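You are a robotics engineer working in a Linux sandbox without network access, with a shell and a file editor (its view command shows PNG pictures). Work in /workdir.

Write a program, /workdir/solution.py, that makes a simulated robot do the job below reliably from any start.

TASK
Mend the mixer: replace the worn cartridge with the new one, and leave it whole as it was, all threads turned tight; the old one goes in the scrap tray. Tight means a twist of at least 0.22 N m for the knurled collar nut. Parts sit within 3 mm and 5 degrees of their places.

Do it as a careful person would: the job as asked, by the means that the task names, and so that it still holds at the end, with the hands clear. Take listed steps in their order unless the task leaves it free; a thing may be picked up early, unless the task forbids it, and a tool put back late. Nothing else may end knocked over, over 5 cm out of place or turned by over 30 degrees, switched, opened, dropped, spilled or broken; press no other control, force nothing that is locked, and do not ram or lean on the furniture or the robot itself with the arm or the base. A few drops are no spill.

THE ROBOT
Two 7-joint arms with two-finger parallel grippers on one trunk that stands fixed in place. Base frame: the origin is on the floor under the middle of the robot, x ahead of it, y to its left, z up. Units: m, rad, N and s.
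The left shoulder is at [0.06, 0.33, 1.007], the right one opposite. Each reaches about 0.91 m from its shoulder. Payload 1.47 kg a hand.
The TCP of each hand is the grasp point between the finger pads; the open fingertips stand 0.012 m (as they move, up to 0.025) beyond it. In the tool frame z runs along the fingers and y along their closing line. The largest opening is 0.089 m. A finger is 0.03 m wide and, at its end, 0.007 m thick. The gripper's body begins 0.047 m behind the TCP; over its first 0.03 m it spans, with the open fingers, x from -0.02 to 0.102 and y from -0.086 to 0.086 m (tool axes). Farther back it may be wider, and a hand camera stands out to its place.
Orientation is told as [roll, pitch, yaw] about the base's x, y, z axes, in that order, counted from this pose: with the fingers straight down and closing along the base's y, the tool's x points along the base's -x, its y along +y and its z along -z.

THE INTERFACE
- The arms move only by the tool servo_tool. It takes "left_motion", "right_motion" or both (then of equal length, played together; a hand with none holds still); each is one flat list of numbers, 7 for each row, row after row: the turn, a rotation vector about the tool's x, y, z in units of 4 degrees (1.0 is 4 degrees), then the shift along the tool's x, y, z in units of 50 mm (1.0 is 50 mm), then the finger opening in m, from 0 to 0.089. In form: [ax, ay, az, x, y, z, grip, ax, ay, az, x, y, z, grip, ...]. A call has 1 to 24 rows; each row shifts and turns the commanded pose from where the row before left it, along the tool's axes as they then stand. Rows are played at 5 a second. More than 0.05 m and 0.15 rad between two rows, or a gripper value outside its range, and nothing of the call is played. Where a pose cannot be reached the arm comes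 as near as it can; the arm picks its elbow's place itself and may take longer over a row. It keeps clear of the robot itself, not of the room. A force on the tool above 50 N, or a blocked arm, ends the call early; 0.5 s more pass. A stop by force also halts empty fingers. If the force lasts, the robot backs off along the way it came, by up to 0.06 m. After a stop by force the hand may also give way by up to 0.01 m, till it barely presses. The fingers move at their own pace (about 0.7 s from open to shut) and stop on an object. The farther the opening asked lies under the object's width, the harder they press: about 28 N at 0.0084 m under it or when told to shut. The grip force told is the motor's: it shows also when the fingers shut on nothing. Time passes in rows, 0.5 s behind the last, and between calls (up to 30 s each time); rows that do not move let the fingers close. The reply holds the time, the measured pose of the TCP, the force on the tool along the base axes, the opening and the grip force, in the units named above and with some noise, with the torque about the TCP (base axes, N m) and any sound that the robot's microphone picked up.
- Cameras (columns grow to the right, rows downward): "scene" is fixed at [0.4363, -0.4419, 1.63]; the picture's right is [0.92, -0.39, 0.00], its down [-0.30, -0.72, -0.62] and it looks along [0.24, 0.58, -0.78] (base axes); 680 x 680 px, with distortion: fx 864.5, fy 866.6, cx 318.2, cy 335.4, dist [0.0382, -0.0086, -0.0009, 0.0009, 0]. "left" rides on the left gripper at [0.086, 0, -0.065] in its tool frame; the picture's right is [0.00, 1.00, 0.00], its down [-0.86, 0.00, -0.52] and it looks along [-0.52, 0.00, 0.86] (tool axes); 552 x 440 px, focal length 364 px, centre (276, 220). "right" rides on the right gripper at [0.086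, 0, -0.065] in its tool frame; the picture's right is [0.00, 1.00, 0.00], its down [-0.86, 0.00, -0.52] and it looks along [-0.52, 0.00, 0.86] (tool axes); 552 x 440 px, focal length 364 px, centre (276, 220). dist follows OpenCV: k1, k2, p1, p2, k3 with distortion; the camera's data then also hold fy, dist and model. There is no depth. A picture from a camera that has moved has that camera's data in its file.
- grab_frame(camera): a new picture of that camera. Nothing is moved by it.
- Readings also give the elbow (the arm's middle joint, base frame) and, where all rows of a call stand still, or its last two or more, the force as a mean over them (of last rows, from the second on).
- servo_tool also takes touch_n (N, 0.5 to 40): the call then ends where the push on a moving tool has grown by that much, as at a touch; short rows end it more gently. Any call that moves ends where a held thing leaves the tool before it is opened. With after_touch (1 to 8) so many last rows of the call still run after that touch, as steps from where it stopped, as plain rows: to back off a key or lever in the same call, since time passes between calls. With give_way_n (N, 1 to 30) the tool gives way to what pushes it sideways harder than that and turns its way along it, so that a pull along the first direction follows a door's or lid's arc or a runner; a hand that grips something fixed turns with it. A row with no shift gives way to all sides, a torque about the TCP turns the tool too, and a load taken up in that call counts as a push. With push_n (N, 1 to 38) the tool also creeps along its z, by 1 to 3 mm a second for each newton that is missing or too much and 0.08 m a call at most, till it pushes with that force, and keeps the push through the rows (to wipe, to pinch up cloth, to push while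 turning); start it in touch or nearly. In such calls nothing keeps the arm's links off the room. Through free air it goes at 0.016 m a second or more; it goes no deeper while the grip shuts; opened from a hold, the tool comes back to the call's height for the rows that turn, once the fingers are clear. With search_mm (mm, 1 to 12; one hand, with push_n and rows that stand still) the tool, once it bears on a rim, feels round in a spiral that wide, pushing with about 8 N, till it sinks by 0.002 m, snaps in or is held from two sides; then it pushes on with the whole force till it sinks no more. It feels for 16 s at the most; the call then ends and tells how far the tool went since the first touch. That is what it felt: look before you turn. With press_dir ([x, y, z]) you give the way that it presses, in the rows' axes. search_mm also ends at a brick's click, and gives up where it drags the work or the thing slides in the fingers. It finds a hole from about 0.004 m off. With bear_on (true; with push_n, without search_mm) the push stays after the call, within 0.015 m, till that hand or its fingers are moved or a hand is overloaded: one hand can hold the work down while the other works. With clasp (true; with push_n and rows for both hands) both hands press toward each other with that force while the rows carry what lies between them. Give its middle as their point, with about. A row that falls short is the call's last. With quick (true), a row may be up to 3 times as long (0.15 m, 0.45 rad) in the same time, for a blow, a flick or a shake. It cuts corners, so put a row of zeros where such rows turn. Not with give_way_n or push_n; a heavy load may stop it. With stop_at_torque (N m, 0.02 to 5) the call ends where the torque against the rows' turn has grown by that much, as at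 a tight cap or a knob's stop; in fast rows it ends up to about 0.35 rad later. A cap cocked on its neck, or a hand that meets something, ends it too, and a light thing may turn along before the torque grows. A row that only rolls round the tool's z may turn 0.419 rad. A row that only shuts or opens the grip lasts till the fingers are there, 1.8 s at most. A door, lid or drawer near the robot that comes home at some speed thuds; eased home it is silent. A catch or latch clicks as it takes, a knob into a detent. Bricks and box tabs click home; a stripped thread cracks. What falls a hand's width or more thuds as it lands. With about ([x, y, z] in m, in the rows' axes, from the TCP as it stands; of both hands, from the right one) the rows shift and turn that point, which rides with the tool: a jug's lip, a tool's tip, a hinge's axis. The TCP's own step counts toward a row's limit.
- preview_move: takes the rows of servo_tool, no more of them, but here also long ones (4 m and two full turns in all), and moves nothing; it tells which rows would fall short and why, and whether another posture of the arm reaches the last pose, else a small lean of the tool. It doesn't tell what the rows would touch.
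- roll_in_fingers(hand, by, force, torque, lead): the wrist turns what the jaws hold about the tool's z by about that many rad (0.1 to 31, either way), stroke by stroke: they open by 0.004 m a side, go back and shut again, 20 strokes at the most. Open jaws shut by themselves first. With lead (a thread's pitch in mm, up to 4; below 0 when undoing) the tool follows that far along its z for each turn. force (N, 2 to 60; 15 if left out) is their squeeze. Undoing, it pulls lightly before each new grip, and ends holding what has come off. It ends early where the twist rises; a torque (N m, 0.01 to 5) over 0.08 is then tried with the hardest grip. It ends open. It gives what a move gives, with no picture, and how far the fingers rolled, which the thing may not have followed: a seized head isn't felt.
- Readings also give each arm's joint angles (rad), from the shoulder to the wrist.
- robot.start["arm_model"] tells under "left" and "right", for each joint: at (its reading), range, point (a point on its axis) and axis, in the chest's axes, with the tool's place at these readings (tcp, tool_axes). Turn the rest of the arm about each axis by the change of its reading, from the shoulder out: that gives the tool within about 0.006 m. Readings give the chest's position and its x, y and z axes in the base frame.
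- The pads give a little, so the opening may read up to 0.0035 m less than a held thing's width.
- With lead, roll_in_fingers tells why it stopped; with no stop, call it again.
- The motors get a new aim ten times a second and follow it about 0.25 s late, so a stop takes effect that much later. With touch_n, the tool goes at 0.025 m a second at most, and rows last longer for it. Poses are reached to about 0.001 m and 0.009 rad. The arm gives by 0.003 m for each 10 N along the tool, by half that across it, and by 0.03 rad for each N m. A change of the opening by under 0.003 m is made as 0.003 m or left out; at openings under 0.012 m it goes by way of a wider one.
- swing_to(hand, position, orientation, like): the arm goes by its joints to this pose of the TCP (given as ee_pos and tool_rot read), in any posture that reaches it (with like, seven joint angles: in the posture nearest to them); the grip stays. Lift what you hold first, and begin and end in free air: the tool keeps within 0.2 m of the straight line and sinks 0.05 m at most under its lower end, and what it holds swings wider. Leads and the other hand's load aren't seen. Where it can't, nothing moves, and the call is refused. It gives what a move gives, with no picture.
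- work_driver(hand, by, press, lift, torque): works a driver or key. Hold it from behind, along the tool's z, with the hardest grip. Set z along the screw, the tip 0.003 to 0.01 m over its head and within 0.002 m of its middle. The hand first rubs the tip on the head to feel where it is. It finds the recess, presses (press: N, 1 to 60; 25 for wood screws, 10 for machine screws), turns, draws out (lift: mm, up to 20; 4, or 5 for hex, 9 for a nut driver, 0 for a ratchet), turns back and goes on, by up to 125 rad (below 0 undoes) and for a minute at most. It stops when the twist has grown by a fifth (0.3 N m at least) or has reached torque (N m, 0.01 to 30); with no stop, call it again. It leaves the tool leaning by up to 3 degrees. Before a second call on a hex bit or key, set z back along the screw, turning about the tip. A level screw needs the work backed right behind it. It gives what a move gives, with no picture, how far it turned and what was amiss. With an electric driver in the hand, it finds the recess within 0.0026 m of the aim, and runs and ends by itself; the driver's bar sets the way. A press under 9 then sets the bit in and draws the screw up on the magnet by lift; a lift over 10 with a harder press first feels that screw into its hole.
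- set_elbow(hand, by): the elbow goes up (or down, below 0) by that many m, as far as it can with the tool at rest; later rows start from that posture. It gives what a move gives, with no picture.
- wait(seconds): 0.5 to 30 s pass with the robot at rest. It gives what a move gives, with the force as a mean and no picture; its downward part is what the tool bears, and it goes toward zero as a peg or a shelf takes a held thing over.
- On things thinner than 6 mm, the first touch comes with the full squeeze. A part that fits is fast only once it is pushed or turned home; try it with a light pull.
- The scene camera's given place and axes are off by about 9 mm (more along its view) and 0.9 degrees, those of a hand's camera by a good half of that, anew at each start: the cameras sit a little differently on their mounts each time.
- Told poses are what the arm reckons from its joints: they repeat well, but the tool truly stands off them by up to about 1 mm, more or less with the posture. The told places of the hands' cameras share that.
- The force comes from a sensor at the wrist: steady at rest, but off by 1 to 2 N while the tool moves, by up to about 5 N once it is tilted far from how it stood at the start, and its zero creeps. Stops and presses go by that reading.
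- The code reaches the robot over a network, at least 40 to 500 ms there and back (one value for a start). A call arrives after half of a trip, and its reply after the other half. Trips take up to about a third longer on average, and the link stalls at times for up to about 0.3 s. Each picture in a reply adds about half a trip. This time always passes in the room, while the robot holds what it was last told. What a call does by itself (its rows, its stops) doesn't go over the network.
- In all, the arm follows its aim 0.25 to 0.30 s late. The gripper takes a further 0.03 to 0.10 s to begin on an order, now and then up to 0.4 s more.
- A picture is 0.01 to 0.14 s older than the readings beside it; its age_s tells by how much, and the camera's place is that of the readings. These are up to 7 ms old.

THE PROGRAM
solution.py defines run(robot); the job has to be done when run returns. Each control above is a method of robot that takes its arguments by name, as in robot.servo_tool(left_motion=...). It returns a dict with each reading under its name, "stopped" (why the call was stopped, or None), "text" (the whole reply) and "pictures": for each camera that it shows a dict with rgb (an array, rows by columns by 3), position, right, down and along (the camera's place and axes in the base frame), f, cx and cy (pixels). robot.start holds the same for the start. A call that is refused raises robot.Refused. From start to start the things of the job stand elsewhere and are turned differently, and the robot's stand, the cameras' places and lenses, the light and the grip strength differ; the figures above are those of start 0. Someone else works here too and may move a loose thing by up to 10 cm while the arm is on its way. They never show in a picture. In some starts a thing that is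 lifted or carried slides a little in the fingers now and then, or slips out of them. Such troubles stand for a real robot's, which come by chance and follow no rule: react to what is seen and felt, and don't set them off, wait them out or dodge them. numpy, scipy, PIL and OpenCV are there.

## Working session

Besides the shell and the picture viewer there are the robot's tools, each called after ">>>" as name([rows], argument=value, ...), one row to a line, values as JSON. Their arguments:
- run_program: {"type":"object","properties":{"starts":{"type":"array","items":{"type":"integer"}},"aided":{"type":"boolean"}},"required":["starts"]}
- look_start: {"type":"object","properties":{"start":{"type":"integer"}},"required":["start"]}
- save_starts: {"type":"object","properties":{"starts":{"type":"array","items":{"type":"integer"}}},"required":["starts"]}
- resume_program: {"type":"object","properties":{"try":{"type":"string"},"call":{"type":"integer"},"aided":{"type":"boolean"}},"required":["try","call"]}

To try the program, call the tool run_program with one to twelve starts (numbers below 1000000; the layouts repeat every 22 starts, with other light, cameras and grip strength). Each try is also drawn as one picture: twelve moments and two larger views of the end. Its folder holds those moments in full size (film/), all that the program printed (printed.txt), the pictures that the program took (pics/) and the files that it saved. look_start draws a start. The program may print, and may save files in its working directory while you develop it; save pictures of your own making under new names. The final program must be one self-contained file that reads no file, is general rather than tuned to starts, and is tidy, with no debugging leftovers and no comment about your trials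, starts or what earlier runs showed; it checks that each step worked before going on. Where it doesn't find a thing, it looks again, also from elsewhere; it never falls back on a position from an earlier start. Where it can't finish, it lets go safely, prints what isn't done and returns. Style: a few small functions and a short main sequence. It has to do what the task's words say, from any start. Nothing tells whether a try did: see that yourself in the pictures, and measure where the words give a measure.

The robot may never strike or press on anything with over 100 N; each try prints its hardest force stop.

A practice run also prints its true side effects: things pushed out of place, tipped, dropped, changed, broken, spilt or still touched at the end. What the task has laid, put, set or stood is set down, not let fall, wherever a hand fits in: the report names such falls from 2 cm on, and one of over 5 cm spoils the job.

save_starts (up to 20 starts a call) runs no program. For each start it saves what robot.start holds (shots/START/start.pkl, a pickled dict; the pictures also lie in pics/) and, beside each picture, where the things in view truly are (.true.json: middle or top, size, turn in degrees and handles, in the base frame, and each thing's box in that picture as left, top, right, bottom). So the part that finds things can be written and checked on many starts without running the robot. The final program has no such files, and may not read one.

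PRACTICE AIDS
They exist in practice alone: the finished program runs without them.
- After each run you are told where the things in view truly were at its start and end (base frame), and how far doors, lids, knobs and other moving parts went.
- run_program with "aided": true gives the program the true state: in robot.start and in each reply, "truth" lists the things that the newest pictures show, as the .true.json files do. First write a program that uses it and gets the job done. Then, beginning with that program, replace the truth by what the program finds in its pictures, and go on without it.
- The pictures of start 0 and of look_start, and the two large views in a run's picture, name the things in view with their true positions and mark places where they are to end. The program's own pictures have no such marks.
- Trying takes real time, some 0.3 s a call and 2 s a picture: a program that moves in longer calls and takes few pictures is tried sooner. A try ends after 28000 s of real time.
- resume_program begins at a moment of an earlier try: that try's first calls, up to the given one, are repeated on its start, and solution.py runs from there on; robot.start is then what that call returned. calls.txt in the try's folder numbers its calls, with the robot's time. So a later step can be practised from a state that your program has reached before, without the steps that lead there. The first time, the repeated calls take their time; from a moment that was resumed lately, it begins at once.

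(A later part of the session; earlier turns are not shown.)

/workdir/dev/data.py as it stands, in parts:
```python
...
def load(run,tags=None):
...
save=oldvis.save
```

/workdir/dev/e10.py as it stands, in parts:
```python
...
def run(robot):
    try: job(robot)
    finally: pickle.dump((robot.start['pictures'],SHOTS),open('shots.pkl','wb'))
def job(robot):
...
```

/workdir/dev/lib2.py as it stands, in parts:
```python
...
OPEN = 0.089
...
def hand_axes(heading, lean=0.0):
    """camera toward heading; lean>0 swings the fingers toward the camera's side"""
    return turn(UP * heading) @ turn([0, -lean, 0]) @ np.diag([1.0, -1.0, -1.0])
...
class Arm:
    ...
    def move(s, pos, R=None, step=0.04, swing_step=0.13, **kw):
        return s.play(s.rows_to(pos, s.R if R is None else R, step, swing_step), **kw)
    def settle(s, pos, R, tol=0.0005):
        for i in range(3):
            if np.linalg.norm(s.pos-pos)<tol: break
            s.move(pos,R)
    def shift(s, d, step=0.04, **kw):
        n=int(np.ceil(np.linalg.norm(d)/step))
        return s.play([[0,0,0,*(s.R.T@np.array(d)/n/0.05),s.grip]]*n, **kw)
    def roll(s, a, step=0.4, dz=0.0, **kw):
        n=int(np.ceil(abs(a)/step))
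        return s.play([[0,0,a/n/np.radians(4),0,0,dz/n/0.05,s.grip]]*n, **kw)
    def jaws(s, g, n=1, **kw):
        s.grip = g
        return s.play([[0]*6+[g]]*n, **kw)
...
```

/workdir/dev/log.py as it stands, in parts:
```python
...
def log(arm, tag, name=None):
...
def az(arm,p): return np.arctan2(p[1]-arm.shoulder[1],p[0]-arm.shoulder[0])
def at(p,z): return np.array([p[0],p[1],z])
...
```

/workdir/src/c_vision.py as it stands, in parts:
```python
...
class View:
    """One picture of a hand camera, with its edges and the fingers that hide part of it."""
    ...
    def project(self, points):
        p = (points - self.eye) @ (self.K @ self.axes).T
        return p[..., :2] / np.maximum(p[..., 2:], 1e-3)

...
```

>>> resume_program(try="012_start22", call=318, aided=true)

```text
start 22: the program ran to its end; ended at 525 s after 39 calls; force stops 1, the hardest at 75 N; side effects: tap board tipped; mixer tap tipped; tap scrap tipped; tap board on the floor; mixer tap on the floor; tap cartridge on the floor; picture: runs/015_start22/film.png
truly, at the start (base frame, m): new cartridge middle [0.575, 0.206, 0.777], turned -23.0 degrees; knurled collar nut middle [0.68, 0.12, 0.884], turned -90.0 degrees; tap lever middle [0.644, 0.12, 0.921], turned -90.0 degrees; scrap tray inside top [0.755, -0.112, 0.756], turned -90.0 degrees
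truly, at the end (base frame, m): tap lever middle [0.684, 0.506, 0.762], turned -47.0 degrees; worn cartridge middle [0.02, 0.235, 0.063], turned -106.0 degrees; scrap tray inside top [0.066, 0.213, 0.084], turned -13.0 degrees; tap leaflet middle [1.009, 0.139, 0.873], turned -83.0 degrees
```

```bash
cd /workdir; dev/lg "" 190 | sed 's/^ c .*|/   cart/'; cat > dev/e14.py <<'E'
def run(robot):
    L=Arm(robot,'left'); L.grip=0; ax=np.array([0.6805,0.12,0]); a0=az(L,ax)
    L.move(at(L.pos,0.965)); log(L,'carry','nut')
    R=hand_axes(a0+2.5); L.move(at(ax,0.965),R); log(L,'carry','nut')
    if L.gap<0.04: return
    p0=at(ax,0.965)
    for d in [(1,0),(0,2),(0,0)]:
        p=p0+np.array([*d,0])/1000
        L.move(p,R); L.settle(p,R)
        L.shift([0,0,-0.07],step=0.004,touch_n=3); L.jaws(0,3); log(L,f'{d}','nut')
        if d!=(0,0):
            r=L.jaws(0,3,push_n=8,search_mm=4); log(L,'  search','nut')
            L.shift([0,0,p0[2]-L.pos[2]],step=0.005,touch_n=6); log(L,'  up','nut')
    for k in range(9):
        r=L.roll(5.0,step=0.25,push_n=4,stop_at_torque=0.25); log(L,'screw','nut')
        if r['stopped']: break
        z=L.pos[2]
        L.jaws(0.065); L.roll(-5.0); L.settle(at(ax,z),R); L.jaws(0)
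    L.jaws(0,3); log(L,'tight','nut'); L.jaws(0.065); log(L,'open','nut'); L.jaws(0,4); log(L,'regrip','nut')
    L.roll(0.3,step=0.02,stop_at_torque=0.33); log(L,'tight2','nut'); L.jaws(0,3); log(L,'still','nut'); log(L,'c','new')
    L.jaws(OPEN); L.move(at(ax,0.97)); 
E
cat dev/lib2.py dev/log.py dev/e14.py > solution.py
```

```text
(1, 0) 0 0 t460 p[0.6829 0.1317 0.8827] h-100 g0.0000 F[-0. -0.2 0.4] T[0.06 0.03 0.01] | [0.684, 0.506, 0.762] y-47.0 t0 rel[-371.9 72.4 105.4] 53
   cart [0.283, 0.269, 0.02] y149.0 t90 rel[-89.4 469.7 833.3] -111
(-1, 1) 0 0 t471 p[0.6811 0.1317 0.8826] h-100 g0.0000 F[-0.2 -0.3 0.6] T[0.07 0. 0. ] | [0.684, 0.506, 0.762] y-47.0 t0 rel[-372.2 70.6 105.4] 53
   cart [0.283, 0.269, 0.02] y149.0 t90 rel[-89.7 467.9 833.3] -111
(0, -3) 0 0 t479 p[0.6821 0.1286 0.8833] h-100 g0.0000 F[-0.3 -0.7 0.5] T[ 0.12 -0.05 0.01] | [0.684, 0.506, 0.762] y-47.0 t0 rel[-375.1 72.2 105.9] 53
   cart [0.283, 0.269, 0.02] y149.0 t90 rel[-92.6 469.5 833.8] -111
(0, 0) 5 0 t488 p[0.685 0.131 0.8833] h-100 g0.0000 F[-0.4 -0.4 0.5] T[ 0.08 -0.07 0. ] | [0.684, 0.506, 0.762] y-47.0 t0 rel[-373.6 65.1 107.2] 53
   cart [0.283, 0.269, 0.02] y149.0 t90 rel[-100.9 396. 871.2] -111
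(0, 0) 0 6 t496 p[0.6819 0.1311 0.8838] h-94 g0.0000 F[-0.4 -0.4 0.6] T[ 0.08 -0.05 0.01] | [0.684, 0.506, 0.762] y-47.0 t0 rel[-377.5 32.9 108.6] 47
   cart [0.283, 0.269, 0.02] y149.0 t90 rel[-133.6 462.3 832.3] -117
(0, 0) 0 -20 t507 p[0.6825 0.1318 0.8831] h-121 g0.0000 F[-0.3 -0.4 0.7] T[ 0.06 -0.02 0.01] | [0.684, 0.506, 0.762] y-47.0 t0 rel[-326.6 195.4 99.2] 74
   cart [0.283, 0.269, 0.02] y149.0 t90 rel[ 58.8 467.5 837.5] -90
push 10 t519 p[0.6832 0.1293 0.8523] h-100 g0.0000 F[ 0. -0.3 0.7] T[ 0.1 -0.04 0.01] | [0.684, 0.506, 0.762] y-47.0 t0 rel[-373.2 71.5 75.5] 53
push 20 t521 p[0.6862 0.1276 0.8086] h-100 g0.0000 F[-0. -0.5 0.7] T[ 0.06 -0.03 0.01] | [0.684, 0.506, 0.762] y-47.0 t0 rel[-373. 72. 32.4] 53
push 28 t523 p[0.6882 0.1267 0.7647] h-100 g0.0000 F[-0.4 -0.5 1.9] T[0.21 0.02 0.04] | [0.684, 0.506, 0.762] y-47.0 t0 rel[-372.5 71. -11.2] 53
pull t525 p[0.6883 0.1268 0.7723] h-100 g0.0000 F[ 0.1 -0.6 0.5] T[0.1 0. 0.01] | [0.684, 0.506, 0.762] y-47.0 t0 rel[-372.5 71.9 -3.9] 53
   cart [0.283, 0.269, 0.02] y149.0 t90 rel[-87. 470.6 722.1] -111
```

>>> resume_program(try="012_start22", call=200, aided=true)

```text
start 22: the program ran to its end; ended at 482 s after 86 calls; force stops 0; side effects: none; picture: runs/016_start22/film.png
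truly, at the start (base frame, m): new cartridge middle [0.575, 0.206, 0.777], turned -23.0 degrees; knurled collar nut middle [0.68, 0.12, 0.884], turned -90.0 degrees; tap lever middle [0.644, 0.12, 0.921], turned -90.0 degrees; scrap tray inside top [0.755, -0.112, 0.756], turned -90.0 degrees
truly, at the end (base frame, m): new cartridge middle [0.68, 0.118, 0.894], turned -94.0 degrees; knurled collar nut middle [0.68, 0.118, 0.896], turned 113.0 degrees; tap lever middle [0.684, 0.506, 0.762], turned -47.0 degrees; worn cartridge middle [0.755, -0.119, 0.792], turned -105.0 degrees; scrap tray inside top [0.755, -0.112, 0.756], turned -90.0 degrees; mixer tap middle [0.68, 0.078, 0.822], turned -90.0 degrees; tap kit board middle [0.715, 0.12, 0.751], turned -90.0 degrees; scrap tray middle [0.755, -0.112, 0.766], turned -90.0 degrees; tap leaflet middle [1.009, 0.139, 0.873], turned -83.0 degrees
```

```bash
cd /workdir; dev/lg "" 220
```

```text
carry t289 p[0.5841 0.4966 0.9649] h17 g0.0499 F[ 0. -0.4 -0.6] T[0.07 0. 0. ] | [0.585, 0.497, 0.946] y6.0 t0 rel[ 1. -0. 18.9] -11
carry t293 p[0.682 0.1212 0.9664] h124 g0.0499 F[ 0.5 0.2 -0.6] T[ 0. 0.06 -0.01] | [0.682, 0.122, 0.948] y114.0 t0 rel[ 0.7 0.4 18.4] -10
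(1, 0) t301 p[0.6819 0.1198 0.9142] h124 g0.0499 F[-0.1 -0.3 -0.3] T[0.04 0.04 0. ] | [0.681, 0.12, 0.896] y114.0 t0 rel[ 0.5 -0.6 18.2] -10
 search t318 p[0.6796 0.1191 0.9087] h124 g0.0499 F[ 1. -0.7 6.8] T[ 0.16 -0.08 0. ] | [0.679, 0.119, 0.891] y113.0 t0 rel[ 0.4 -0.7 17.7] -11
 up t320 p[0.6795 0.119 0.9087] h124 g0.0499 F[ 2.2 -1.1 -0.4] T[ 0. -0.08 0. ] | [0.679, 0.119, 0.891] y113.0 t0 rel[ 0.4 -0.5 17.7] -11 STOP row 3 (left hand): the force on the tool changed 
(0, 2) t327 p[0.6813 0.1217 0.9552] h125 g0.0000 F[ 0.4 -0.1 0.4] T[0.06 0. 0. ] | [0.679, 0.118, 0.896] y113.0 t3 rel[-1.5 -3.7 59.2] -12
 search t344 p[0.6816 0.1229 0.9555] h124 g0.0000 F[-1.4 -1.9 8.2] T[-0.05 0.07 0. ] | [0.68, 0.118, 0.896] y113.0 t3 rel[-2.4 -3.7 59.6] -11
 up t345 p[0.6818 0.1263 0.9582] h124 g0.0000 F[-0.1 -0.3 0.1] T[ 0.06 -0.01 0.01] | [0.68, 0.118, 0.896] y113.0 t3 rel[-5.8 -5.9 62.2] -11
(0, 0) t350 p[0.6805 0.1202 0.9552] h124 g0.0000 F[-0.1 -0.2 0.5] T[ 0.02 -0.01 0. ] | [0.68, 0.118, 0.896] y113.0 t3 rel[-1.5 -1.5 59.2] -11
screw t355 p[0.6807 0.1205 0.9552] h-162 g0.0000 F[ 0.1 -0.3 5.2] T[ 0.04 -0.02 -0.01] | [0.68, 0.118, 0.896] y113.0 t3 rel[ 1.6 -1.9 59.2] -85
screw t368 p[0.6803 0.1189 0.9552] h-162 g0.0000 F[-0.1 -1.1 4.1] T[0.04 0. 0. ] | [0.68, 0.118, 0.896] y113.0 t3 rel[ 0.9 -1.1 59.2] -85
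screw t380 p[0.6802 0.1201 0.9551] h-162 g0.0000 F[-0.6 -0.2 5.9] T[ 0.03 -0.06 -0.01] | [0.68, 0.118, 0.896] y113.0 t3 rel[ 1.4 -1.9 59.1] -85
screw t394 p[0.6805 0.1193 0.9551] h-162 g0.0000 F[ 0.3 -0.8 3. ] T[ 0.03 -0.03 0.01] | [0.68, 0.118, 0.896] y113.0 t3 rel[ 0.7 -1.2 59.1] -85
screw t408 p[0.6803 0.1198 0.9553] h-162 g0.0000 F[-0.7 -0.9 3.9] T[0.01 0. 0.01] | [0.68, 0.118, 0.896] y113.0 t3 rel[ 0.7 -1.2 59.3] -85
screw t421 p[0.6809 0.1196 0.9552] h-163 g0.0000 F[ 0.5 -1.3 5.5] T[ 0. -0.05 0.01] | [0.68, 0.118, 0.896] y113.0 t3 rel[ 1.5 -0.7 59.2] -84
screw t435 p[0.6802 0.1195 0.9553] h-162 g0.0000 F[-0.6 -1.2 4.7] T[ 0.02 -0.08 0.01] | [0.68, 0.118, 0.896] y113.0 t3 rel[ 0.5 -1.5 59.3] -85
screw t449 p[0.6798 0.1189 0.9552] h-162 g0.0000 F[-0.8 -1. 3.1] T[ 0.06 -0.05 0.01] | [0.68, 0.118, 0.896] y113.0 t3 rel[ 0.1 -1. 59.2] -85
screw t461 p[0.6801 0.1183 0.9552] h-163 g0.0000 F[ 0.2 -1.3 3.7] T[0.1 0.02 0. ] | [0.68, 0.118, 0.896] y113.0 t3 rel[ 0.5 -0.2 59.2] -84
tight t471 p[0.6809 0.12 0.9554] h125 g0.0000 F[-0.2 -0.1 1.4] T[ 0.1 -0.09 0. ] | [0.68, 0.118, 0.896] y113.0 t3 rel[-0.7 -2.2 59.4] -12
open t472 p[0.6804 0.1201 0.9553] h125 g0.0651 F[-0.2 -0.4 0.7] T[0.07 0. 0. ] | [0.68, 0.118, 0.896] y113.0 t3 rel[-1.4 -1.6 59.3] -12
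regrip t474 p[0.6804 0.1201 0.9553] h125 g0.0000 F[-0.4 -0.6 0.8] T[ 0.05 -0.05 0.01] | [0.68, 0.118, 0.896] y113.0 t3 rel[-1.4 -1.6 59.3] -12
tight2 t478 p[0.6805 0.1196 0.9554] h108 g0.0000 F[-0.3 -0.6 0.6] T[ 0.1 -0.06 0. ] | [0.68, 0.118, 0.896] y113.0 t3 rel[-1.3 -1.1 59.4] 5
still t479 p[0.6805 0.1196 0.9553] h108 g0.0000 F[-0.3 -0.7 0.4] T[ 0.17 -0.07 0. ] | [0.68, 0.118, 0.896] y113.0 t3 rel[-1.3 -1.1 59.3] 5
c t479 p[0.6805 0.1196 0.9553] h108 g0.0000 F[-0.3 -0.7 0.4] T[ 0.17 -0.07 0. ] | [0.68, 0.118, 0.894] y-94.0 t3 rel[-1.3 -1.1 61.3] 158
```

```bash
cd /workdir; cat > /tmp/a.py <<'E'
exec(open('dev/data.py').read())
import json
ims=[]
for s in range(22):
    st=pickle.load(open(f'shots/{s}/start.pkl','rb')); v=View(st['pictures']['scene'],np.zeros(6),[])
    t=json.load(open(glob.glob(f'shots/{s}/pics/*scene.true.json')[0]))
    t=t if isinstance(t,list) else t.get('things',t)
    nut=[x for x in t if 'nut' in x['name']]
    yt=nut[0]['centre'][1] if nut else 0.12
    if s in (0,1,2,3,5,7,9,11):
        xs,ys=np.meshgrid(np.arange(0.4,1.0,0.002),np.arange(-0.4,0.7,0.002)+yt,indexing='ij')
        px=v.project(np.dstack([xs,ys,0*xs+0.74])).astype(np.float32)
        im=cv2.remap(v.rgb,px[...,0],px[...,1],cv2.INTER_LINEAR)[::-1,::-1].copy()
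        for y in (0.4,0.5,0.6): cv2.line(im,(int((0.7-y)/0.002),0),(int((0.7-y)/0.002),300),(0,255,0))
        cv2.line(im,(0,250),(550,250),(0,255,0)); cv2.putText(im,f'{s} yt={yt}',(3,14),0,0.5,(255,255,0)); ims.append(im[:300,:550])
save('/tmp/m.png',ims,3)
E
python3 /tmp/a.py
```

```text
(no output)
```

View /tmp/m.png

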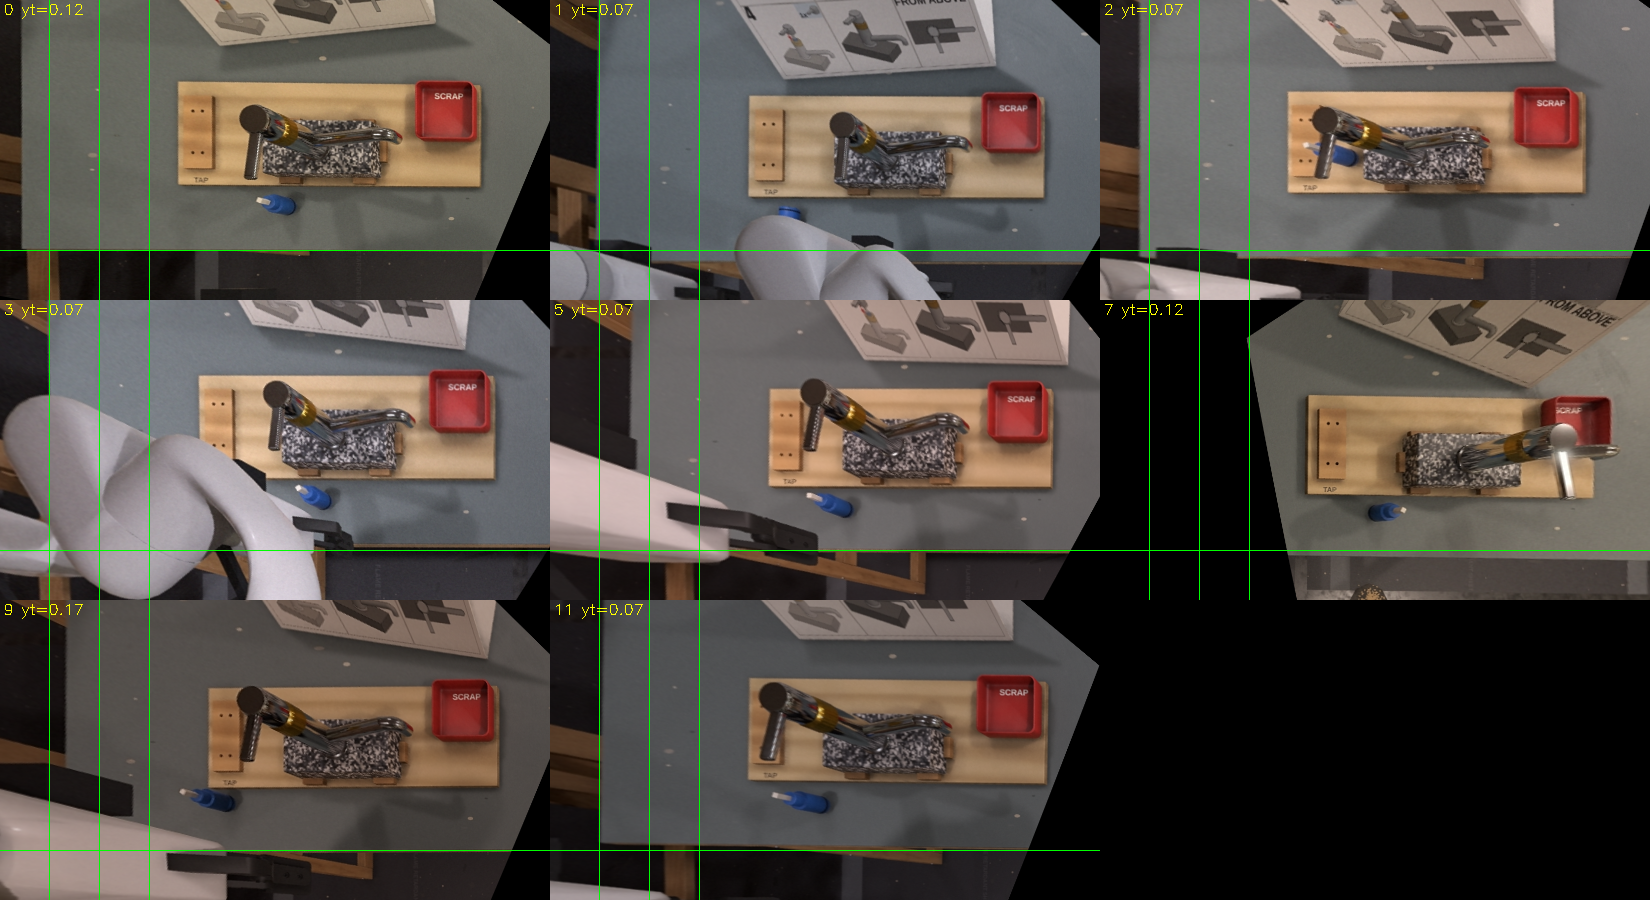

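```bash
cd /workdir; df -h . /tmp | tail -2; du -sh runs; python3 - <<'E'
import json,glob,numpy as np
for s in range(22):
    t=[]
    for f in glob.glob(f'shots/{s}/pics/*.true.json'):
        j=json.load(open(f)); t+=j if isinstance(j,list) else j.get('things',[])
    l=[x for x in t if 'leaflet' in x['name']]
    if l:
        l=l[0]; a=np.radians(l['yaw']+90); n=np.array([np.cos(a),np.sin(a)]); w=np.array([-n[1],n[0]])
        c=np.array(l['centre'][:2])-0.0965*n
        print(s,l['yaw'],(c+0.21*w).round(2),(c-0.21*w).round(2),end=' | ')
E
cat > /tmp/a.py <<'E'
exec(open('dev/data.py').read())
runs=['runs/012_start22','runs/012_start23']+sorted(glob.glob('runs/011_start*'))
ims=[]
for run in runs:
    S,V,m=load(run,('cal',))
    for i in (0,):
        r,g,b=V[i].smooth.transpose(2,0,1)
        s=(r-b)/(r+b+0.04); q=g/(r+0.01)
        gold=((s-0.4)/0.2).clip(0,1)*(q>0.5); blue=((-s-0.2)/0.2).clip(0,1); red=((0.5-q)/0.1).clip(0,1)*(s>0.35)
        ims.append(np.vstack([V[i].rgb[:300,60:490],(np.dstack([np.maximum(red,gold),gold,blue])*255).astype(np.uint8)[:300,60:490]])[::2,::2])
save('/tmp/m.png',ims,7)
E
python3 /tmp/a.py
```

```text
/dev/vda        252G  2.2G   80G   3% /
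/dev/vda        252G  2.2G   80G   3% /
267M	runs
```

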